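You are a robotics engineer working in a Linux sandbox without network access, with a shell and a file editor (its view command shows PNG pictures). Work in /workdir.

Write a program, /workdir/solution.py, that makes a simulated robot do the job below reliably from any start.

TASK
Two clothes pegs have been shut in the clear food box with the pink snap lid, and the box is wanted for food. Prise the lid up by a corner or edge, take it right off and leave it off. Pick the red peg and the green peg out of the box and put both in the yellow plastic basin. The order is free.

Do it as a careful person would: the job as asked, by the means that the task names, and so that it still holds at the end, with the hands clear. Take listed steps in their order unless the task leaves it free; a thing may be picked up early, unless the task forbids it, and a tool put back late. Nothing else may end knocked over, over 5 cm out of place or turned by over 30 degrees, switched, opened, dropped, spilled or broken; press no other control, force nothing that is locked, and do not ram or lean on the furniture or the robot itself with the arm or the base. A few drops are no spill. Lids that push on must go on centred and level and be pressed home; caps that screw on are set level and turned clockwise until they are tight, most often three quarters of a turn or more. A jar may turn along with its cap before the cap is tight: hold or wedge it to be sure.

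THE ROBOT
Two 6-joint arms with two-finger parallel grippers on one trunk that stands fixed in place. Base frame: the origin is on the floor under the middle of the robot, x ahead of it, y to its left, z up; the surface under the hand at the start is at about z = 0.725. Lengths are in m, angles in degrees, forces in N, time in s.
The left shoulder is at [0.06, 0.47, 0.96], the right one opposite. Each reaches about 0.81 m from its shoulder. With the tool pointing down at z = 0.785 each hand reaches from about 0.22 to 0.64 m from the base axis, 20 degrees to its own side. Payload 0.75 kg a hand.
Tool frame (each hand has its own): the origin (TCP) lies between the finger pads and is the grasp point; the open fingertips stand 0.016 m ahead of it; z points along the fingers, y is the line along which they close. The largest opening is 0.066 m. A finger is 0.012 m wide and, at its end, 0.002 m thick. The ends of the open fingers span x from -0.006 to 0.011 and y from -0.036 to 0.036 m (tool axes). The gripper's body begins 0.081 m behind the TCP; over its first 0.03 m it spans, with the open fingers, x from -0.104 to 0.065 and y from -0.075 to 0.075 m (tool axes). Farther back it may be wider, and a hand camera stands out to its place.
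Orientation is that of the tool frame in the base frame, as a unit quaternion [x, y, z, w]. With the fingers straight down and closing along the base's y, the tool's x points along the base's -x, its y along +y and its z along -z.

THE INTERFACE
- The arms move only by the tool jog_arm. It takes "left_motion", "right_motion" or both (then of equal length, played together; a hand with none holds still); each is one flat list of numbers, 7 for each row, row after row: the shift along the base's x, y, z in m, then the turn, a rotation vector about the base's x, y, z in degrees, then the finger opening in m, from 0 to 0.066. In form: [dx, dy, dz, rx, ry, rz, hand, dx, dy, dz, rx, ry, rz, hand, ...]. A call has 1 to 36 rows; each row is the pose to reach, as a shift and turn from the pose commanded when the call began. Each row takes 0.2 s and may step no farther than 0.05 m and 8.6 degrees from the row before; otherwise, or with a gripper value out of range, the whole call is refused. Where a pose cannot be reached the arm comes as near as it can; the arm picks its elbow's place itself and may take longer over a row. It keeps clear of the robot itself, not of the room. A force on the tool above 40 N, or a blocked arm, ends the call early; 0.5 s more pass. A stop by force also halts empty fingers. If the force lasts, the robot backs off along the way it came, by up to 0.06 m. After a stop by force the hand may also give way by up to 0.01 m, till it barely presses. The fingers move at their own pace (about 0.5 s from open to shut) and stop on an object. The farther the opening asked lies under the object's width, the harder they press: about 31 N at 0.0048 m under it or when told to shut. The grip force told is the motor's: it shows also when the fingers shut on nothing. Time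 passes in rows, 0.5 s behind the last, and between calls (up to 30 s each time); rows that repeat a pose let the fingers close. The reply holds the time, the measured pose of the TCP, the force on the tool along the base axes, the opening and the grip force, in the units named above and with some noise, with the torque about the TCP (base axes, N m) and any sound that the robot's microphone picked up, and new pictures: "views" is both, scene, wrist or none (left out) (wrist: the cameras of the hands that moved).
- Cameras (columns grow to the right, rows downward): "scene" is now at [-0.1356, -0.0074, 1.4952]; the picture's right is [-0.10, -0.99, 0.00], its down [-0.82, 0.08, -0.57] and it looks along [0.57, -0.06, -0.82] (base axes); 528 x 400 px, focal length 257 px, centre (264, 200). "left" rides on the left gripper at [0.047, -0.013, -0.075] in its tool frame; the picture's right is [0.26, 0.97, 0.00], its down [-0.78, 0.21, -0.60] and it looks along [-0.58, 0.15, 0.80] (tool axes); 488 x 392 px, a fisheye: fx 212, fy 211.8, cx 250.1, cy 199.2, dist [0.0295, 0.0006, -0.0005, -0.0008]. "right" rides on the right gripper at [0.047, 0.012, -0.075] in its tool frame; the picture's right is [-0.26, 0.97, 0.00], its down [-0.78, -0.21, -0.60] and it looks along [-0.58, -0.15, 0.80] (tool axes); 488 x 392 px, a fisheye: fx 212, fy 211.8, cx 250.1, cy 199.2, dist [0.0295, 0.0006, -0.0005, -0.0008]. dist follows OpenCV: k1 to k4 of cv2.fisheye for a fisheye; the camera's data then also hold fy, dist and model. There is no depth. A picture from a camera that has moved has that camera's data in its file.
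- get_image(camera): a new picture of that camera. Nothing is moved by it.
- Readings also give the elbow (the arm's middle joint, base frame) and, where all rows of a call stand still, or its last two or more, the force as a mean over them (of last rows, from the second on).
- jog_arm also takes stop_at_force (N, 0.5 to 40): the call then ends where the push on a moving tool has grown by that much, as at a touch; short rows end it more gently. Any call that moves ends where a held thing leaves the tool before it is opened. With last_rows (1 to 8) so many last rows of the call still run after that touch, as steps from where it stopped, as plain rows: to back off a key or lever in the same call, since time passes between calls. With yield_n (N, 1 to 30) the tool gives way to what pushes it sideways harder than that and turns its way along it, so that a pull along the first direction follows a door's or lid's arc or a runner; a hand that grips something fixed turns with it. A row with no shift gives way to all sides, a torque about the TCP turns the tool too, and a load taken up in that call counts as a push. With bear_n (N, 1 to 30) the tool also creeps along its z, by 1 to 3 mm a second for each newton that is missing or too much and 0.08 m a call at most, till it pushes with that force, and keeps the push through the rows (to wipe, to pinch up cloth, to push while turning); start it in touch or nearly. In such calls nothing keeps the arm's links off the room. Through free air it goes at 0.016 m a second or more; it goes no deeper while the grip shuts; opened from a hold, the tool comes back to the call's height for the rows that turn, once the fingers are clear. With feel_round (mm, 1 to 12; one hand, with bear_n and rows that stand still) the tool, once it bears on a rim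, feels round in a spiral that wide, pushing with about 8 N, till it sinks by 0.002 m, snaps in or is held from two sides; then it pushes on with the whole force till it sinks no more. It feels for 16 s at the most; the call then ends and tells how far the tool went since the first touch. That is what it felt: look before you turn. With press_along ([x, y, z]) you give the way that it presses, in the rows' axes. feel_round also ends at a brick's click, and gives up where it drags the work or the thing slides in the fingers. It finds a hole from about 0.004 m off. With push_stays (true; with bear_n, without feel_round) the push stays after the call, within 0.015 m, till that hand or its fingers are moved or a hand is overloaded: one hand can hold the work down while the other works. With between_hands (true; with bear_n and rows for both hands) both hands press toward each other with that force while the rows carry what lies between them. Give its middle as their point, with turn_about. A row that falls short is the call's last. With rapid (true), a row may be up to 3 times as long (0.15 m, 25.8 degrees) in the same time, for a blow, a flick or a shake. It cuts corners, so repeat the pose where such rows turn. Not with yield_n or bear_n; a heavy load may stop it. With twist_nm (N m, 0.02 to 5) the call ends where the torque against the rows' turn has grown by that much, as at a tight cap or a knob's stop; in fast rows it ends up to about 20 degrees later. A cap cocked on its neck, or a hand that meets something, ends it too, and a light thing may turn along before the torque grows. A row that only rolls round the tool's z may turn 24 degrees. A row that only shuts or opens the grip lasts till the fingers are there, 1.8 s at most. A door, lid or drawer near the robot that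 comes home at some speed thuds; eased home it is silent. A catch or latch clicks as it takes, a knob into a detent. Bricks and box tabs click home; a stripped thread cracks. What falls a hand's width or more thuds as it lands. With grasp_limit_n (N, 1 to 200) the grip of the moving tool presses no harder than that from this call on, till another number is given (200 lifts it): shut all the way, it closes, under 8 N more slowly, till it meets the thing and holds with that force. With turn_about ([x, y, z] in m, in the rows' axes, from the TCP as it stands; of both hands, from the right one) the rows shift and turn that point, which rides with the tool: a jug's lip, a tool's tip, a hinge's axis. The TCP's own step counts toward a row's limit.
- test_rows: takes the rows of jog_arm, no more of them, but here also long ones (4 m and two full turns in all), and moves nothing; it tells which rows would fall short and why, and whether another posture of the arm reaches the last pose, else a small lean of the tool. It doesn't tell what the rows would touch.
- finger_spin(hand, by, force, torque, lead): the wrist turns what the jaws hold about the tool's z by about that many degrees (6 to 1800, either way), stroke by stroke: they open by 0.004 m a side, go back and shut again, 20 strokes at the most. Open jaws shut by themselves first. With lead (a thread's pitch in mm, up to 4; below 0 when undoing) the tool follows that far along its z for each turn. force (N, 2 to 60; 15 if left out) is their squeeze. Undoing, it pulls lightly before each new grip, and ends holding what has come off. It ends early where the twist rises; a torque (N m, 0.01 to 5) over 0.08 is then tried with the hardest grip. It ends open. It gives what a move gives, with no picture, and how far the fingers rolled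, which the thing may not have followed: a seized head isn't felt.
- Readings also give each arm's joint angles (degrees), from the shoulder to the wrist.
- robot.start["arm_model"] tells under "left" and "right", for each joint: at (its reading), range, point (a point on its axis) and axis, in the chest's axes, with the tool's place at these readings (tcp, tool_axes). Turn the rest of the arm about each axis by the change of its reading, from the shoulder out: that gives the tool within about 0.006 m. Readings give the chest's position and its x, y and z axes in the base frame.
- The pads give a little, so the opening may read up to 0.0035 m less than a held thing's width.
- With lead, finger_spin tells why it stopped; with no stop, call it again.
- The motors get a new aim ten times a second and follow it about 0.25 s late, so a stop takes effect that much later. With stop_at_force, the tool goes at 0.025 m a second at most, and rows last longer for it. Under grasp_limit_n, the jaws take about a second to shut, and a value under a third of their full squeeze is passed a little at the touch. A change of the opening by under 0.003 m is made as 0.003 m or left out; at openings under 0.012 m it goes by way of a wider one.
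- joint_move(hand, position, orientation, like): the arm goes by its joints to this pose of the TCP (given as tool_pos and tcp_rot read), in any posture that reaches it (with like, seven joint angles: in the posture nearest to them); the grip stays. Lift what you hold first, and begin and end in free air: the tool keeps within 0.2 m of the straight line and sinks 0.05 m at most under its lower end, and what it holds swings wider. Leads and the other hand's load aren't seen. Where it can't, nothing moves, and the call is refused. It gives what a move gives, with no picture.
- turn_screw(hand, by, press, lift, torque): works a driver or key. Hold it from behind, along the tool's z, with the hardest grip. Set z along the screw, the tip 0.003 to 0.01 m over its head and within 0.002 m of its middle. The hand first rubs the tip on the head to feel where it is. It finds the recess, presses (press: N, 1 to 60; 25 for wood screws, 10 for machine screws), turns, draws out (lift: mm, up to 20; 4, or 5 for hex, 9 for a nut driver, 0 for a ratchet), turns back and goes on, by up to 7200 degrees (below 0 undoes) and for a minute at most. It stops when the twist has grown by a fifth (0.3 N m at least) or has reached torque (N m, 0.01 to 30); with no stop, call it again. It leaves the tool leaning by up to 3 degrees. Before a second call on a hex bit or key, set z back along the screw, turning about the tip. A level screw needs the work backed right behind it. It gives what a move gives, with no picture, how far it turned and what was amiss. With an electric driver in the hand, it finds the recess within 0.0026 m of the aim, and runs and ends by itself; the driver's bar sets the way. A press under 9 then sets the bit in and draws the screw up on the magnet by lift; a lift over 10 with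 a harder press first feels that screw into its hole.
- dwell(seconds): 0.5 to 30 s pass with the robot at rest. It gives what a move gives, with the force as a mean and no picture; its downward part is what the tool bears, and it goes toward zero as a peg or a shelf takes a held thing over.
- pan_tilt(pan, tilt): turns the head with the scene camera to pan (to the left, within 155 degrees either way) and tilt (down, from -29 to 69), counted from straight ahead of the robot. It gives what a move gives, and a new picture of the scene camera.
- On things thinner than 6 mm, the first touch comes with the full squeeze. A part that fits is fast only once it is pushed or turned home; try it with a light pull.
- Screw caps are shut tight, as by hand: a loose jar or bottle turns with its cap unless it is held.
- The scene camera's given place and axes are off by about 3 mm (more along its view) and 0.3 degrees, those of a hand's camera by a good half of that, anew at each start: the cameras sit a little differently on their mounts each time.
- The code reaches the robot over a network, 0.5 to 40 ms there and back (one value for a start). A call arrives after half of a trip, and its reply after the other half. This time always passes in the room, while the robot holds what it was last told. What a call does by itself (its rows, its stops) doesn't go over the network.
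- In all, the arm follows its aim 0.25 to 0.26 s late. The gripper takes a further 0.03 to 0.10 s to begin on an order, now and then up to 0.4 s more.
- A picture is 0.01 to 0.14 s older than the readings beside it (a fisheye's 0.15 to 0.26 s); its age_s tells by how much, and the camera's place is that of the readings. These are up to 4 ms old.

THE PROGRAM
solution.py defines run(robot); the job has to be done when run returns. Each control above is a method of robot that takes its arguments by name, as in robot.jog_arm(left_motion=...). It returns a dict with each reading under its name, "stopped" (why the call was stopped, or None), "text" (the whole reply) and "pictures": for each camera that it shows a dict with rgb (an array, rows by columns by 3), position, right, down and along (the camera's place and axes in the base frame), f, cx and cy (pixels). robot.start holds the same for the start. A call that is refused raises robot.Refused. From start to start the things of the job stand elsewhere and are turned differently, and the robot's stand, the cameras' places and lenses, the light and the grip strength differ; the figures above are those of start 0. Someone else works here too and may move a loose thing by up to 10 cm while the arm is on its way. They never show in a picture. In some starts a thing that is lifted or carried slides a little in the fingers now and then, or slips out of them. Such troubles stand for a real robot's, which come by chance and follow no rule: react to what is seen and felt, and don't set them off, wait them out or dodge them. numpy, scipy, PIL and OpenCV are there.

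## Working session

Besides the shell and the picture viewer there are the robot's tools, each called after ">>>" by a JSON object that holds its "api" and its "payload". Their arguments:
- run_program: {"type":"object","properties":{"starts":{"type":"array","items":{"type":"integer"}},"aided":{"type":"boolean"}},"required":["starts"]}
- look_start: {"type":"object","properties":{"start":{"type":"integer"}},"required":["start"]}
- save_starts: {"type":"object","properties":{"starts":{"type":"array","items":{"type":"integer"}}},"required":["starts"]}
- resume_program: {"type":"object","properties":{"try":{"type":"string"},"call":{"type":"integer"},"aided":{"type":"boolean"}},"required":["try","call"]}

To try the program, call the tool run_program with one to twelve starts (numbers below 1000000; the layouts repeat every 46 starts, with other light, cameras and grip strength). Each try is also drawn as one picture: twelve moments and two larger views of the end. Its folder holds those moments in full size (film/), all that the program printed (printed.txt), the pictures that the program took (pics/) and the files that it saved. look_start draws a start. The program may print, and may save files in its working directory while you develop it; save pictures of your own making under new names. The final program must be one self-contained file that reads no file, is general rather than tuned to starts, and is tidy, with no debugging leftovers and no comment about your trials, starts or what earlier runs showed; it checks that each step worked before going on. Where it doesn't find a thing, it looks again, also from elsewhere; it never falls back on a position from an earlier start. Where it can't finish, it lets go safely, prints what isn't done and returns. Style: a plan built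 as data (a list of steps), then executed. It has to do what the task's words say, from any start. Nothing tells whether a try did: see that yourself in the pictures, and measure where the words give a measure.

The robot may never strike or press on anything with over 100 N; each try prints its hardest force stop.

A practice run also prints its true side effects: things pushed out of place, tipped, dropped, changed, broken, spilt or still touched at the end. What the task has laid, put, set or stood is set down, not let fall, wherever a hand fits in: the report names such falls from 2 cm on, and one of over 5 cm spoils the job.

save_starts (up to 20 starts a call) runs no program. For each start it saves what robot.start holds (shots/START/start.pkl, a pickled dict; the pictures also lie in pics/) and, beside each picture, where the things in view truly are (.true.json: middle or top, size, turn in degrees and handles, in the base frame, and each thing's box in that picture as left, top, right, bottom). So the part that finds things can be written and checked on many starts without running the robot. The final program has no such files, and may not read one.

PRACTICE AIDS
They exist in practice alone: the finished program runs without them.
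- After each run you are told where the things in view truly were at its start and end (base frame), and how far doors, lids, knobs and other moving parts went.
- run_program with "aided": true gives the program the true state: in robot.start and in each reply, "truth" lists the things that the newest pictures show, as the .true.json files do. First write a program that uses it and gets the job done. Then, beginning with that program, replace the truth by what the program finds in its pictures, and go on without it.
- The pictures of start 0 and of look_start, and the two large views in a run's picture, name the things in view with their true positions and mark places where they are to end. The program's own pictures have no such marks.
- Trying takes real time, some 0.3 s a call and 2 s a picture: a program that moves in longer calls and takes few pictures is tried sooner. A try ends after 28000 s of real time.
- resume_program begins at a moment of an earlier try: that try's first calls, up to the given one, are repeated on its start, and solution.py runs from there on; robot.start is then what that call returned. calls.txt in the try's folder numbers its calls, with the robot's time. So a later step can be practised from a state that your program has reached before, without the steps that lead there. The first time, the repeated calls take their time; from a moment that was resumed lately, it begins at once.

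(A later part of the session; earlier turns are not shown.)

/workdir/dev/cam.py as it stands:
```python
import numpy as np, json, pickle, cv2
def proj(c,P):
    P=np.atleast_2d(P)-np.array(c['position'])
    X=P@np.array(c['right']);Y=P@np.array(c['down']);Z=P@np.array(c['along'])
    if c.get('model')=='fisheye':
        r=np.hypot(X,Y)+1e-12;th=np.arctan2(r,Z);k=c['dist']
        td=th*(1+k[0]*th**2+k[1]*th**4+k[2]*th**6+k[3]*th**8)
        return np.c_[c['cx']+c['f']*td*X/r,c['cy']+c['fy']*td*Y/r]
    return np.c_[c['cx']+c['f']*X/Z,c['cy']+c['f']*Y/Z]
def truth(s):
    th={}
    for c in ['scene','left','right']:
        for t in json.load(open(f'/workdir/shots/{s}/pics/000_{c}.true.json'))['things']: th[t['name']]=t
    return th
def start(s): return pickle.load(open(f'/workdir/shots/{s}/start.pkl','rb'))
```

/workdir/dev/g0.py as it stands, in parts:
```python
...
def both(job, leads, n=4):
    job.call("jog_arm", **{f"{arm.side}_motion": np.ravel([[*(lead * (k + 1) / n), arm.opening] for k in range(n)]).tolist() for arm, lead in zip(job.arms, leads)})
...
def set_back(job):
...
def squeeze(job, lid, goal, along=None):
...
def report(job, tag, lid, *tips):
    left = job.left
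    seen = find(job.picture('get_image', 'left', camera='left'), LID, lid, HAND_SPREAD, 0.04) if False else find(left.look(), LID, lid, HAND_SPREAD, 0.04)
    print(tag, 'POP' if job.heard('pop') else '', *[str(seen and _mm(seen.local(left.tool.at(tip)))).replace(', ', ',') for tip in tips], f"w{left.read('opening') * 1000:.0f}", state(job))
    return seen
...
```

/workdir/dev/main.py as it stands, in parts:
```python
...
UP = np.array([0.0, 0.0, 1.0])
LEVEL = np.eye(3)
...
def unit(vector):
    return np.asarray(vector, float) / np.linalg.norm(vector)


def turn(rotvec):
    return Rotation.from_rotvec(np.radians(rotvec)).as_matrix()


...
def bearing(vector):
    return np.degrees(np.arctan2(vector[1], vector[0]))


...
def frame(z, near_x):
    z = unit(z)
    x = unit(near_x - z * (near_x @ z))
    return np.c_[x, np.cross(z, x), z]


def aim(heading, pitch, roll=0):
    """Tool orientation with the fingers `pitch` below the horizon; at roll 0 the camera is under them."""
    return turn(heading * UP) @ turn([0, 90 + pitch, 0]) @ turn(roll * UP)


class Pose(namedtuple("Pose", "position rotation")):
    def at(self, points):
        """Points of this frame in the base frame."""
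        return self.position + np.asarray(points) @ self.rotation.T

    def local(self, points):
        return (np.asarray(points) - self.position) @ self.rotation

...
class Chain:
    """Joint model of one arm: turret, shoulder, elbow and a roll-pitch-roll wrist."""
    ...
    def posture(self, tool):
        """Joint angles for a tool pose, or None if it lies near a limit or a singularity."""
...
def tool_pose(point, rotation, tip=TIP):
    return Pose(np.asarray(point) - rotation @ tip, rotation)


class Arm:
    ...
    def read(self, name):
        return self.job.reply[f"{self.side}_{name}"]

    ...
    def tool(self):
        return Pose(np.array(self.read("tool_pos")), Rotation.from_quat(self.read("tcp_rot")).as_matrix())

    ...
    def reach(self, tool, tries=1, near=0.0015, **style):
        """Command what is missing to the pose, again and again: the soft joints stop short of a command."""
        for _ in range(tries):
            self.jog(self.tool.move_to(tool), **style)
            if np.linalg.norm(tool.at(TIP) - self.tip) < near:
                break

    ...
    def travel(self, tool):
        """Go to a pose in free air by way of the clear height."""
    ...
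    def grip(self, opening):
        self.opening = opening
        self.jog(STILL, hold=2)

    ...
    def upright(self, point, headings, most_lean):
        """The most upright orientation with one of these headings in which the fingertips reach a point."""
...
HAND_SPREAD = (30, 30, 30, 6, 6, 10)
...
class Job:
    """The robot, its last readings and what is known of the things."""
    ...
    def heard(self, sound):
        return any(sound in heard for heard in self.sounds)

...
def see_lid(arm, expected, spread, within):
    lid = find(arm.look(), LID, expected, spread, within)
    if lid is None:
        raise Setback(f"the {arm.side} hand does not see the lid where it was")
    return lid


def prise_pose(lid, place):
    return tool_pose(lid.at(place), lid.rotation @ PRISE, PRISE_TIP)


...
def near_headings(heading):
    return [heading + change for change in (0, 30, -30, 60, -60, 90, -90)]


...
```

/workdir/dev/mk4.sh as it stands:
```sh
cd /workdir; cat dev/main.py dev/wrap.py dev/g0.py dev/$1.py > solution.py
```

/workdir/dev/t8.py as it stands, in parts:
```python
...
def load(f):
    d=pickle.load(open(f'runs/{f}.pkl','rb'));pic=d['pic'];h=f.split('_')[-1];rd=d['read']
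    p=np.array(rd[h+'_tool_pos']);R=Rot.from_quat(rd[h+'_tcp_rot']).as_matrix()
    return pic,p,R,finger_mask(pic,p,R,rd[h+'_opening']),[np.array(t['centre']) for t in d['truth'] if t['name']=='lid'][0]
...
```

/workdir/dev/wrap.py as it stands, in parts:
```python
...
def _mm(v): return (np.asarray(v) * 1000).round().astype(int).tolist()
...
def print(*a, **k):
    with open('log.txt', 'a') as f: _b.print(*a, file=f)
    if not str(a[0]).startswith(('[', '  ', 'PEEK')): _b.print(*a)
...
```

>>> {"api": "run_program", "payload": {"starts": [3], "aided": true}}

```text
start 3: the program ran to its end; ended at 106 s after 139 calls; force stops 0; side effects: none; picture: runs/039_start3/film.png
truly, at the start (base frame, m): food box middle [0.486, 0.05, 0.789], turned 90.0 degrees; plastic basin middle [0.524, -0.233, 0.751], turned 70.0 degrees; lid middle [0.486, 0.05, 0.816], turned 90.0 degrees; round chopping board middle [0.506, 0.05, 0.742], turned 90.0 degrees
truly, at the end (base frame, m): food box middle [0.507, 0.058, 0.789], turned 85.0 degrees; clothes peg middle [0.498, 0.052, 0.769], turned 85.0 degrees; plastic basin middle [0.524, -0.233, 0.751], turned 70.0 degrees; clothes peg middle [0.524, 0.07, 0.769], turned 85.0 degrees; lid middle [0.507, 0.058, 0.816], turned 85.0 degrees; clothes peg jaw middle [0.499, 0.063, 0.769], turned to -0.0 degrees (shut 0.0, open 26.0); clothes peg jaw middle [0.525, 0.081, 0.769], turned to -0.0 degrees (shut 0.0, open 26.0); round chopping board middle [0.506, 0.05, 0.742], turned 90.0 degrees; clothes peg middle [0.687, 0.244, 0.73], turned 90.0 degrees; clothes peg jaw middle [0.687, 0.255, 0.73], turned to -0.0 degrees (shut 0.0, open 26.0)
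truly, parts that move: clothes peg jaw turns from 0 (shut) to 26 (open) degrees: -0 at the start, -0 to -0 on the way, -0 at the end; clothes peg jaw turns from 0 (shut) to 26 (open) degrees: -0 at the start, -0 to -0 on the way, -0 at the end; clothes peg jaw turns from 0 (shut) to 26 (open) degrees: -0 at the start, -0 to -0 on the way, -0 at the end; clothes peg jaw turns from 0 (shut) to 26 (open) degrees: -0 at the start, -0 to -0 on the way, -0 at the end; clothes peg jaw turns from 0 (shut) to 26 (open) degrees: -0 at the start, -0 to -0 on the way, -0 at the end; clothes peg jaw turns from 0 (shut) to 26 (open) degrees: -0 at the start, -0 to -0 on the way, -0 at the end; clothes peg jaw turns from 0 (shut) to 26 (open) degrees: -0 at the start, -0 to -0 on the way, -0 at the end; clothes peg jaw turns from 0 (shut) to 26 (open) degrees: -0 at the start, -0 to -0 on the way, -0 at the end
pitch 40 [2, 75, -16]
 squeezed  [1,74,-17] w48 lid[488,56,817]90/1 lF[-7,23,4] H17 rF[-11,-29,6] H18
 down  [1,74,-17] w48 lid[489,56,817]90/1 lF[-9,25,8] H17 rF[-9,-28,4] H19
 down  [1,74,-17] w48 lid[490,56,818]90/1 lF[-13,28,14] H17 rF[-7,-26,5] H20
 down  [1,73,-27] w48 lid[490,57,818]90/2 lF[-12,26,9] H16 rF[-5,-24,5] H19
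pitch 28 [0, 76, -15]
 squeezed  [-10,75,-18] w48 lid[494,67,820]90/1 lF[-3,21,2] H18 rF[-2,-24,4] H22
 down  [-10,75,-18] w48 lid[494,67,819]90/1 lF[-9,25,5] H17 rF[-1,-23,3] H22
 down  [-10,75,-19] w48 lid[494,67,819]90/2 lF[-13,26,8] H14 rF[0,-22,3] H22
 down  [-10,74,-23] w48 lid[495,68,819]90/2 lF[-12,26,8] H16 rF[0,-22,4] H23
pitch 16 [-1, 76, -16]
 squeezed  [-1,76,-16] w47 lid[497,61,818]90/1 lF[-8,23,4] H16 rF[-6,-26,5] H18
 down  [-1,76,-16] w46 lid[498,61,818]90/1 lF[-12,25,11] H16 rF[-5,-25,5] H20
 down  [-1,76,-17] w46 lid[500,61,818]89/1 lF[-14,24,14] H14 rF[-5,-24,5] H19
 down  [-1,76,-16] w45 lid[501,60,818]89/2 lF[-8,23,15] H17 rF[0,-20,3] H21
pitch 6 [0, 76, -17]
 squeezed  [0,76,-17] w46 lid[503,58,817]88/1 lF[-9,24,5] H16 rF[-12,-27,3] H16
 down  [0,77,-17] w46 lid[504,58,817]87/1 lF[-12,23,10] H14 rF[-9,-26,4] H18
 down  [0,76,-17] w45 lid[505,58,817]87/1 lF[-12,24,13] H15 rF[-8,-26,4] H19
 down  [0,76,-17] w45 lid[507,58,818]86/1 lF[-11,24,15] H16 rF[-8,-24,4] H17
Done: the lid is off and both pegs are in the basin.
```

```bash
cd /workdir && cat dev/t15.py | head -40; cat > dev/t20.py <<'EOF'
import pickle, numpy as np, sys, types
sys.path.insert(0,'dev')
from main import *
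np.set_printoptions(precision=2, suppress=True)
import json,glob
n=np.array([0,np.cos(np.radians(6)),-np.sin(np.radians(6))])
S=[]
for s in range(46):
    st=pickle.load(open(f'shots/{s}/start.pkl','rb'))
    T=json.load(open(glob.glob(f'shots/{s}/pics/*scene*.true.json')[0]))
    T=T if isinstance(T,list) else T['things']
    lid=[t for t in T if t['name']=='lid'][0]
    S.append((Chain(st,'left'),Chain(st,'right'),np.array(lid.get('centre',lid.get('middle')))))
pickle.dump(S,open('dev/S.pkl','wb'))
for a in [(-64,18,225),(-64,18,45),(-116,18,-45),(-116,18,135),(-55,15,60),(-125,15,-60),(-70,12,45),(-110,12,-45)]:
    R=aim(*a)
    ps=[c.posture(tool_pose(p+[0,0.075,-0.017],R)) for c,_,p in S]
    print(a,'x',R[:,0],'y',R[:,1],'n',(n@R),sum(p is not None for p in ps), ps[3])
EOF
python3 dev/t20.py
```

```text
import sys,time,numpy as np,cv2
sys.path.insert(0,'dev')
from main import *
from cam import truth,start
np.set_printoptions(precision=3,suppress=True,linewidth=200)
def aim0(az,pitch,roll=0):
    a,p=np.radians([az,pitch])
    z=np.array([np.cos(a)*np.cos(p),np.sin(a)*np.cos(p),-np.sin(p)])
    x=np.array([-np.cos(a)*np.sin(p),-np.sin(a)*np.sin(p),-np.cos(p)])
    return frame(z,x)@Rotation.from_euler('z',roll,degrees=True).as_matrix()
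print(np.abs(aim0(-64,18,225)-aim(-64,18,225)).max())
class R:
    Refused=RuntimeError
ims=[]
for s in range(46):
    r=R(); r.start=start(s); T=truth(s); job=Job(r)
    if s<2:
        for a in job.arms: print(a.chain.posture(a.tool),a.angles)
    pic=Picture(r.start['pictures']['scene'],job.gains['scene']); m=np.array([0.5,0,0]); t=time.time()
    lid=find(pic,LID,Pose(m+LID_Z*UP,LEVEL),HEAD_SPREAD,0.6); basin=find(pic,BASIN,Pose(m+BASIN_RIM_Z*UP,LEVEL),HEAD_SPREAD,0.6)
    t=time.time()-t
    tl=Pose(np.array(T['lid']['centre']),LEVEL); tb=Pose(np.r_[T['plastic basin']['centre'][:2],BASIN_RIM_Z],LEVEL)
    job.box=job.lid=tl; job.basin=tb; job.table=TableMap(pic,tl.position)
    for d in np.arange(0,0.15,0.004):
        b=block_rotation(job.right,Pose(tl.position-d*np.array([0,1,0]),LEVEL))
        if b is not None: break
    pl=lid_place(job)
    peg=peg_guess(job,'red'); arm=arm_for(job,peg)
    print(s,None if lid is None else ((lid.position-tl.position)*1000).round(0),None if lid is None else round(lid.heading),None if basin is None else ((basin.position-tb.position)*1000).round(0),round(t,1),'nudge',d,'block',round(bearing(b[:,2])),round(elevation(b[:,2])),'lid',(pl.position-tl.position)[:2],round(pl.heading),arm.side,serves(arm,basin_floor(tb)),serves(job.right,basin_floor(tb)))
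    im=np.clip(job.table.room*3000,0,255).astype(np.uint8); im[job.table.room>0]|=60
    ims.append(im[::-1,::-1])
M=np.vstack([np.hstack([np.pad(i,2,constant_values=255) for i in ims[k:k+5]]) for k in range(0,45,5)])
cv2.imwrite('dev/o.png',M)
(-64, 18, 225) x [-0.54 -0.51  0.67] y [-0.73 -0.11 -0.67] n [-0.57 -0.04 -0.82] 46 [ 25.23  43.49 112.11 132.55  53.98 -26.35]
(-64, 18, 45) x [ 0.54  0.51 -0.67] y [0.73 0.11 0.67] n [ 0.57  0.04 -0.82] 43 [ 25.86  42.66 112.74 133.15  53.65 153.61]
(-116, 18, -45) x [-0.54  0.51 -0.67] y [ 0.73 -0.11 -0.67] n [ 0.57 -0.04 -0.82] 40 [ 17.41  64.03  60.58  70.38  86.68 -80.39]
(-116, 18, 135) x [ 0.54 -0.51  0.67] y [-0.73  0.11  0.67] n [-0.57  0.04 -0.82] 41 [17.2  63.8  62.02 70.33 86.43 98.4 ]
(-55, 15, 60) x [ 0.64  0.6  -0.48] y [0.54 0.1  0.84] n [ 0.65  0.02 -0.76] 45 [ 30.03  43.24 116.63 150.88  56.98 129.96]
(-125, 15, -60) x [-0.64  0.6  -0.48] y [ 0.54 -0.1  -0.84] n [ 0.65 -0.02 -0.76] 33 None
(-70, 12, 45) x [ 0.61  0.38 -0.69] y [0.71 0.1  0.69] n [ 0.45  0.03 -0.89] 41 [ 22.79  47.22 108.9  126.06  62.65 154.54]
(-110, 12, -45) x [-0.61  0.38 -0.69] y [ 0.71 -0.1  -0.69] n [ 0.45 -0.03 -0.89] 42 [ 16.49  63.26  67.55  78.6   84.83 -85.66]
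```

```bash
cd /workdir && cat > dev/g3.py <<'EOF'

PRISE = aim(-64, 18, 45)
PRISE_TIP = np.array([-0.001, 0, 0.016])
def prise_lid(job):
    left, right = job.arms
    left.opening = 0.008
    left.travel(prise_pose(job.lid, (-0.01, 0.14, 0.06)))
    set_back(job)
    lid = see_lid(left, job.lid, HAND_SPREAD, 0.05)
    left.reach(prise_pose(lid, (0, 0.11, 0.025)), tries=3, near=0.002, pace=0.012)
    lid = see_lid(left, lid, HAND_SPREAD, 0.02)
    for place in [(0, 0.092, -0.017), (0, 0.0755, -0.017)]:
        left.reach(prise_pose(lid, place), tries=3, near=0.002, pace=0.012)
    def tips():
        return [PRISE_TIP + [0, s * left.read('opening') / 2, 0] for s in (-1, 1)]
    print('blind', _mm(lid.local(left.tool.at(PRISE_TIP))))
    report(job, 'touch', lid, *tips())
    total = squeeze(job, lid, 20)
    report(job, 'squeezed', lid, *tips())
    for w in (0.02, 0.03, 0.04, 0.05):
        left.grip(w)
        report(job, 'spread', lid, *tips())
        if job.heard('pop'): break
    both(job, [-lead for lead in total])
    report(job, 'eased', lid, *tips())
EOF
sh dev/mk4.sh g3
```

```text
(no output)
```

>>> {"api": "run_program", "payload": {"starts": [0,3], "aided": true}}

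```text
start 0: the program ran to its end; ended at 7 s after 5 calls; force stops 0; side effects: none; picture: runs/040_start0/film.png
truly, at the start (base frame, m): food box middle [0.45, 0.02, 0.789], turned 90.0 degrees; plastic basin middle [0.364, -0.228, 0.751], turned -159.0 degrees; lid middle [0.45, 0.02, 0.816], turned 90.0 degrees; round chopping board middle [0.47, 0.02, 0.742], turned 90.0 degrees; clothes peg middle [0.651, 0.214, 0.73], turned 90.0 degrees; clothes peg jaw middle [0.651, 0.225, 0.73], turned to -0.0 degrees (shut 0.0, open 26.0)
truly, at the end (base frame, m): food box middle [0.45, 0.02, 0.789], turned 90.0 degrees; clothes peg middle [0.441, 0.014, 0.769], turned 90.0 degrees; plastic basin middle [0.364, -0.228, 0.751], turned -159.0 degrees; tea cup middle [0.552, -0.719, 0.781], turned 90.0 degrees; tea cup middle [0.558, -0.795, 0.781], turned 90.0 degrees; tea tray middle [0.665, -0.65, 0.742], turned 87.0 degrees; tea cup middle [0.623, -0.798, 0.781], turned 90.0 degrees
truly, parts that move: clothes peg jaw turns from 0 (shut) to 26 (open) degrees: -0 at the start, -0 to -0 on the way, -0 at the end
prise: the left arm does not reach there
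Not done: prise

start 3: the program ran to its end; ended at 7 s after 5 calls; force stops 0; side effects: none; picture: runs/040_start3/film.png
truly, at the start (base frame, m): food box middle [0.486, 0.05, 0.789], turned 90.0 degrees; plastic basin middle [0.524, -0.233, 0.751], turned 70.0 degrees; lid middle [0.486, 0.05, 0.816], turned 90.0 degrees; round chopping board middle [0.506, 0.05, 0.742], turned 90.0 degrees
truly, at the end (base frame, m): food box middle [0.486, 0.05, 0.789], turned 90.0 degrees; plastic basin middle [0.524, -0.233, 0.751], turned 70.0 degrees; tea cup middle [0.502, -0.619, 0.781], turned 90.0 degrees; tea cup middle [0.508, -0.695, 0.781], turned 90.0 degrees; tea cup middle [0.573, -0.698, 0.781], turned 90.0 degrees; teapot lid middle [0.668, -0.666, 0.888], turned -120.0 degrees; tea tray middle [0.615, -0.55, 0.742], turned 87.0 degrees; teapot middle [0.67, -0.663, 0.818], turned -120.0 degrees
prise: the left arm does not reach there
Not done: prise
```

```bash
cd /workdir && sed -i 's/aim(-64, 18, 45)/aim(-56, 15, 58)/' dev/g3.py && sh dev/mk4.sh g3 && cat > dev/t21.py <<'EOF'
import pickle, numpy as np, sys
sys.path.insert(0,'dev')
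from main import *
S=pickle.load(open('dev/S.pkl','rb'))
R=aim(-56,15,58); print(R.T)
for s in (0,1,3):
    c,_,p=S[s]
    for d in ([0,0.14,0.13],[0,0.14,0.06],[0,0.075,-0.017]): print(s,c.posture(tool_pose(p+d,R)))
EOF
python3 dev/t21.py
```

```text
[[ 0.62636864  0.58792763 -0.5118627 ]
 [ 0.56206079  0.11436081  0.81915156]
 [ 0.54013887 -0.8007888  -0.25881905]]
0 [ 27.1102354   12.2426615  130.04254042 137.52377677  43.74855733
 147.30721921]
0 [ 27.1102354   25.11442068 130.45579707 144.81713783  54.13693633
 136.26821589]
0 [ 36.9134027   42.42532287 119.40645846 158.09044049  57.92001131
 128.89565131]
1 [ 14.41597413   3.09113354 144.36314327 126.20743991  52.60793031
 148.69978071]
1 [ 14.41597413  19.62398187 144.87383937 134.35056912  63.70202819
 133.40419155]
1 [ 28.37295701  39.06224685 136.03696396 151.65720647  70.62924477
 124.38723329]
3 [ 19.51911177  15.04951339 125.33019863 126.96684017  45.98144328
 153.82560019]
3 [ 19.51911177  27.07906839 125.72672623 134.86449923  54.1574632
 141.58087377]
3 [ 29.49324386  43.32786065 116.27791827 149.05156166  57.01627094
 132.67048232]
```

>>> {"api": "run_program", "payload": {"starts": [0,3], "aided": true}}

```text
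start 0: the program ran to its end; ended at 40 s after 41 calls; force stops 0; side effects: food box is still touched; food box/cap is still touched; picture: runs/041_start0/film.png
truly, at the start (base frame, m): food box middle [0.45, 0.02, 0.789], turned 90.0 degrees; plastic basin middle [0.364, -0.228, 0.751], turned -159.0 degrees; lid middle [0.45, 0.02, 0.816], turned 90.0 degrees; round chopping board middle [0.47, 0.02, 0.742], turned 90.0 degrees; clothes peg middle [0.651, 0.214, 0.73], turned 90.0 degrees; clothes peg jaw middle [0.651, 0.225, 0.73], turned to -0.0 degrees (shut 0.0, open 26.0)
truly, at the end (base frame, m): food box middle [0.454, 0.025, 0.789], turned 91.0 degrees; plastic basin middle [0.364, -0.228, 0.751], turned -159.0 degrees; lid middle [0.454, 0.024, 0.819], turned 89.0 degrees; clothes peg jaw middle [0.47, 0.05, 0.769], turned to -0.0 degrees (shut 0.0, open 26.0); round chopping board middle [0.47, 0.02, 0.742], turned 90.0 degrees; clothes peg middle [0.651, 0.214, 0.73], turned 90.0 degrees; clothes peg jaw middle [0.651, 0.225, 0.73], turned to -0.0 degrees (shut 0.0, open 26.0)
truly, parts that move: clothes peg jaw turns from 0 (shut) to 26 (open) degrees: -0 at the start, -0 to -0 on the way, -0 at the end; clothes peg jaw turns from 0 (shut) to 26 (open) degrees: -0 at the start, -0 to -0 on the way, -0 at the end; clothes peg jaw turns from 0 (shut) to 26 (open) degrees: -0 at the start, -0 to -0 on the way, -0 at the end; clothes peg jaw turns from 0 (shut) to 26 (open) degrees: -0 at the start, -0 to -0 on the way, -0 at the end; clothes peg jaw turns from 0 (shut) to 26 (open) degrees: -0 at the start, -0 to -0 on the way, -0 at the end; clothes peg jaw turns from 0 (shut) to 26 (open) degrees: -0 at the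 start, -0 to -0 on the way, -0 at the end; clothes peg jaw turns from 0 (shut) to 26 (open) degrees: -0 at the start, -0 to -0 on the way, -0 at the end; clothes peg jaw turns from 0 (shut) to 26 (open) degrees: -0 at the start, -0 to -0 on the way, -0 at the end
blind [0, 75, -16]
touch  [-2,81,-18] [2,80,-12] w7 lid[450,24,816]91/0 lF[-7,7,8] H1 rF[-4,-5,6] H1
squeezed  [2,75,-20] [6,74,-13] w8 lid[454,24,818]89/1 lF[-8,25,6] H17 rF[-8,-27,6] H17
spread POP [-4,81,-27] [6,79,-11] w19 lid[454,23,820]88/2 lF[-3,23,7] H20 rF[-7,-28,5] H20
eased POP [-6,79,-27] [5,78,-11] w20 lid[454,24,819]89/0 lF[0,0,6] H1 rF[2,1,5] H2
Done: the lid is off and both pegs are in the basin.

start 3: the program ran to its end; ended at 42 s after 42 calls; force stops 0; side effects: food box is still touched; food box/cap is still touched; picture: runs/041_start3/film.png
truly, at the start (base frame, m): food box middle [0.486, 0.05, 0.789], turned 90.0 degrees; plastic basin middle [0.524, -0.233, 0.751], turned 70.0 degrees; lid middle [0.486, 0.05, 0.816], turned 90.0 degrees; round chopping board middle [0.506, 0.05, 0.742], turned 90.0 degrees
truly, at the end (base frame, m): food box middle [0.489, 0.047, 0.789], turned 94.0 degrees; plastic basin middle [0.524, -0.233, 0.751], turned 70.0 degrees; lid middle [0.489, 0.047, 0.818], turned 93.0 degrees; clothes peg jaw middle [0.503, 0.073, 0.769], turned to -0.0 degrees (shut 0.0, open 26.0); round chopping board middle [0.506, 0.05, 0.742], turned 90.0 degrees; clothes peg middle [0.687, 0.244, 0.73], turned 90.0 degrees; clothes peg jaw middle [0.687, 0.255, 0.73], turned to -0.0 degrees (shut 0.0, open 26.0)
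truly, parts that move: clothes peg jaw turns from 0 (shut) to 26 (open) degrees: -0 at the start, -0 to -0 on the way, -0 at the end; clothes peg jaw turns from 0 (shut) to 26 (open) degrees: -0 at the start, -0 to -0 on the way, -0 at the end; clothes peg jaw turns from 0 (shut) to 26 (open) degrees: -0 at the start, -0 to -0 on the way, -0 at the end; clothes peg jaw turns from 0 (shut) to 26 (open) degrees: -0 at the start, -0 to -0 on the way, -0 at the end; clothes peg jaw turns from 0 (shut) to 26 (open) degrees: -0 at the start, -0 to -0 on the way, -0 at the end; clothes peg jaw turns from 0 (shut) to 26 (open) degrees: -0 at the start, -0 to -0 on the way, -0 at the end; clothes peg jaw turns from 0 (shut) to 26 (open) degrees: -0 at the start, -0 to -0 on the way, -0 at the end; clothes peg jaw turns from 0 (shut) to 26 (open) degrees: -0 at the start, -0 to -0 on the way, -0 at the end
blind [3, 77, -16]
touch  [5,78,-21] [8,77,-15] w7 lid[489,50,816]91/0 lF[1,6,4] H8 rF[-4,-9,5] H4
squeezed  [-2,84,-23] [2,83,-17] w7 lid[490,49,816]93/0 lF[-5,22,2] H18 rF[1,-20,4] H21
spread POP [-7,87,-28] [3,85,-12] w19 lid[490,48,818]92/1 lF[2,21,3] H22 rF[0,-21,4] H21
eased POP [-4,83,-28] [7,81,-12] w19 lid[489,47,818]93/1 lF[1,4,5] H5 rF[1,-1,2] H4
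Done: the lid is off and both pegs are in the basin.
```

```bash
cd /workdir && cat > dev/t22.py <<'EOF'
import pickle, numpy as np, sys
sys.path.insert(0,'dev')
from main import *
np.set_printoptions(precision=2, suppress=True, linewidth=200)
S=pickle.load(open('dev/S.pkl','rb'))
n=unit([0,1,-0.1])
def ok(c,*ts): return all(c.posture(t) is not None for t in ts)
def lower_tip(rotation, opening): return np.array([0.004, -np.sign(rotation[2, 1]) * opening / 2, 0.016])
def back(c,lid,pitches):
    radial = bearing(lid.at((0,-0.074,-0.018)) - c.shoulder) - lid.heading
    for pitch in pitches:
        for swing in (30, 20, 10, 0):
            z = aim(radial + swing, pitch)[:, 2]
            R = frame(z, np.cross(z, [0, 1, 0]))
            if ok(c,*(tool_pose(lid.at(p), lid.rotation@R, lower_tip(R,0.066)) for p in [(-0.02, -0.12, 0.07), (0, -0.10, 0.01), (0,-0.070,-0.018)])): return round(radial+swing),pitch
out=[]
for s,(l,r,p) in enumerate(S):
    res=[]
    for pitches in ((40,36,32,28),(40,36,32,28,24,20,16,12,8)):
        for d in np.arange(0,0.15,0.004):
            b=back(r,Pose(p-[0,d,0],LEVEL),pitches)
            if b: break
        res+=[round(d*1000),b]
    if res[0] or res[1][1]<36: print(s,p,res)
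rng=np.random.default_rng(0)
cands=[(h,p) for h,p in ((34,15),(42,15),(50,15),(-34,15),(-42,15),(26,12),(-26,12))]
cnt=np.zeros(len(cands)); anyc=0; N=0; pin=np.zeros(3)
for l,r,p in S:
    for k in range(10):
        lid=Pose(p+np.r_[rng.uniform(-0.06,0.06,2),0]*(k>0),turn(rng.uniform(-15,15)*UP*(k>0)))
        g=[ok(l,*(tool_pose(lid.at(q),lid.rotation@frame(aim(-90+h,pp)[:,2],n)) for q in [(0,0.14,0.13),(0,0.11,0.025),(0,0.072,-0.02),(0,0.10,-0.02)])) for h,pp in cands]
        cnt+=g; anyc+=any(g); N+=1
        if k==0 and not g[0]: print('lay',p,g)
        g=[ok(l,*(tool_pose(lid.at(q),lid.rotation@aim(-90,10,roll)) for q in [(0,0.10,0.004),(0,0.07,0.004),(0,0.07,0.05)])) for roll in (90,270)]
        pin+=[*g,any(g)]
print(cands,cnt/N,anyc/N,pin/N)
for s in (0,3,34,36):
    l,r,p=S[s]
    print(s,p,*[l.posture(tool_pose(p+[0,0.075,0],R)) for R in (frame(aim(-56,15)[:,2],n),aim(-90,10,90),aim(-90,10,270),aim(-90,45,180),aim(-90,45,0))],sep='\n   ')
EOF
python3 dev/t22.py
```

```text
6 [0.45 0.19 0.82] [0, (76, 32), 0, (76, 32)]
7 [0.39 0.15 0.82] [0, (79, 32), 0, (79, 32)]
8 [0.4  0.29 0.82] [24, (73, 36), 8, (74, 16)]
15 [0.45 0.15 0.82] [0, (74, 32), 0, (74, 32)]
16 [0.4  0.15 0.82] [0, (78, 32), 0, (78, 32)]
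21 [0.51 0.15 0.82] [0, (71, 32), 0, (71, 32)]
24 [0.41 0.15 0.82] [0, (78, 32), 0, (78, 32)]
27 [0.4  0.18 0.82] [0, (80, 32), 0, (80, 32)]
28 [0.45 0.24 0.82] [4, (68, 40), 0, (78, 24)]
34 [0.4  0.33 0.82] [64, (73, 36), 44, (74, 16)]
36 [0.4  0.34 0.82] [68, (73, 36), 48, (74, 16)]
38 [0.4  0.28 0.82] [8, (73, 36), 0, (83, 20)]
39 [0.44 0.15 0.82] [0, (75, 32), 0, (75, 32)]
42 [0.45 0.16 0.82] [0, (75, 32), 0, (75, 32)]
lay [0.53 0.15 0.82] [False, True, True, False, False, False, False]
lay [0.54 0.15 0.82] [False, True, True, False, False, False, False]
lay [0.55 0.1  0.82] [False, True, True, False, False, False, False]
lay [0.58 0.1  0.82] [False, True, True, False, False, False, False]
[(34, 15), (42, 15), (50, 15), (-34, 15), (-42, 15), (26, 12), (-26, 12)] [0.7  0.7  0.55 0.59 0.42 0.6  0.68] 0.9978260869565218 [0.98 0.97 0.98]
0
   [0.45 0.02 0.82]
   [ 36.92  39.27 120.48 157.59  55.99 126.92]
   [ 22.79  49.22  99.91 104.68  69.83 120.27]
   [ 22.48  49.76  98.45 104.07  69.76 -58.74]
   [29.47 36.18 95.8  64.51 43.01 71.68]
   [  29.94   35.95   95.19   63.84   43.06 -106.98]
3
   [0.49 0.05 0.82]
   [ 29.5   40.27 117.34 148.36  55.3  131.01]
   [ 17.41  51.64  93.51  98.6   71.89 125.01]
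   [ 17.18  52.27  91.89  98.09  71.88 -53.94]
   [24.08 38.89 90.38 60.49 47.9  72.4 ]
   [  24.56   38.64   89.84   60.     47.97 -106.43]
34
   [0.4  0.33 0.82]
   [-25.8   34.83 140.27  96.86  74.36 124.12]
   [-23.79  44.82 112.75  64.32  89.51 110.42]
   [-23.42  45.23 111.46  64.65  89.76 -68.72]
   [-14.94  23.99 120.23  50.57  62.19  39.7 ]
   [ -14.27   23.18  120.46   50.75   62.25 -139.51]
36
   [0.4  0.34 0.82]
   [-26.8   29.49 145.24  95.75  74.4  124.52]
   [-24.47  39.56 117.69  63.68  89.88 110.59]
   [-24.09  39.97 116.4   64.03  90.14 -68.55]
   [-15.7   18.74 125.35  50.05  62.61  39.49]
   [ -15.04   17.93  125.59   50.23   62.68 -139.74]
```

```bash
cd /workdir && grep -h -o "\['.*'\]\|heard.*\|a pop.*\|pop.*" runs/041_start0/log.txt | head -3; grep -i "pop" runs/041_start0/log.txt | head -1 | cut -c1-250; cat > dev/t23.py <<'EOF'
import sys,time,numpy as np,cv2
sys.path.insert(0,'dev')
from main import *
from cam import truth,start
class R: Refused=RuntimeError
out=[]
for s in range(46):
    r=R(); r.start=start(s); T=truth(s); job=Job(r)
    p=np.array(T['lid']['centre']); b=np.r_[T['plastic basin']['centre'][:2],0.729]; p[2]=0.764
    def lean(arm,q):
        Rr=arm.upright(q,near_headings(0),60)
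        return None if Rr is None else round(np.degrees(np.arccos(-Rr[2,2])))
    out.append(f"{s}:({p[0]:.2f},{p[1]:.2f})({b[0]:.2f},{b[1]:.2f}) L{lean(job.left,p)}/{lean(job.left,b)} R{lean(job.right,p)}/{lean(job.right,b)}".replace('None','-').replace('0.','.'))
for k in range(0,46,4): print('  '.join(out[k:k+4]))
EOF
python3 dev/t23.py
```

```text
pop 
[36.0] grip<prise_lid l [0, 0, 0] -> [469, 105, 806] F [-4, 24, 7] 0.0194 q  pop 
0:(.45,.02)(.36,-.23) L3/- R9/0  1:(.41,.10)(.44,-.18) L0/- R21/0  2:(.40,.11)(.38,-.13) L0/30 R24/0  3:(.49,.05)(.52,-.23) L6/- R24/0
4:(.40,.08)(.58,-.19) L0/- R15/3  5:(.53,.15)(.46,-.13) L0/- R-/0  6:(.45,.19)(.59,-.13) L0/- R-/12  7:(.39,.15)(.39,-.13) L0/33 R33/0
8:(.40,.29)(.41,.04) L0/0 R-/9  9:(.45,.10)(.57,-.23) L0/- R27/0  10:(.53,.10)(.46,-.18) L3/- R-/0  11:(.40,.24)(.46,-.12) L0/- R-/0
12:(.40,.25)(.35,-.04) L0/3 R-/0  13:(.42,.05)(.53,-.24) L0/- R12/0  14:(.51,.10)(.57,-.19) L3/- R45/0  15:(.45,.15)(.57,-.14) L0/- R-/9
16:(.40,.15)(.52,-.11) L0/- R36/0  17:(.54,.15)(.48,-.10) L0/- R-/0  18:(.55,.10)(.52,-.20) L9/- R-/0  19:(.40,.23)(.49,-.13) L0/- R-/0
20:(.50,.10)(.55,-.19) L0/- R42/0  21:(.51,.15)(.54,-.08) L0/- R-/12  22:(.48,.10)(.58,-.20) L0/- R36/3  23:(.58,.10)(.65,-.17) L12/- R-/24
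24:(.41,.15)(.45,-.13) L0/- R36/0  25:(.40,.02)(.55,-.24) L0/- R3/0  26:(.45,.09)(.60,-.20) L0/- R24/6  27:(.40,.18)(.40,-.13) L0/33 R-/0
28:(.45,.24)(.46,-.06) L0/21 R-/0  29:(.49,.10)(.42,-.18) L0/- R39/0  30:(.40,.07)(.38,-.18) L0/- R12/0  31:(.45,.22)(.44,-.13) L0/- R-/0
32:(.40,.22)(.40,-.08) L0/18 R-/0  33:(.47,.10)(.62,-.16) L0/- R33/15  34:(.40,.33)(.36,.07) L0/0 R-/9  35:(.49,.10)(.48,-.18) L0/- R39/0
36:(.40,.34)(.48,-.01) L0/15 R-/12  37:(.46,.10)(.39,-.14) L0/39 R33/0  38:(.40,.28)(.53,.00) L0/24 R-/24  39:(.44,.15)(.47,-.13) L0/- R45/0
40:(.46,.05)(.39,-.20) L3/- R18/0  41:(.49,.10)(.50,-.19) L0/- R36/0  42:(.45,.16)(.39,-.12) L0/30 R-/0  43:(.51,.05)(.68,-.23) L9/- R27/24
44:(.38,.05)(.52,-.21) L0/- R6/0  45:(.45,.23)(.37,-.05) L0/6 R-/0
```

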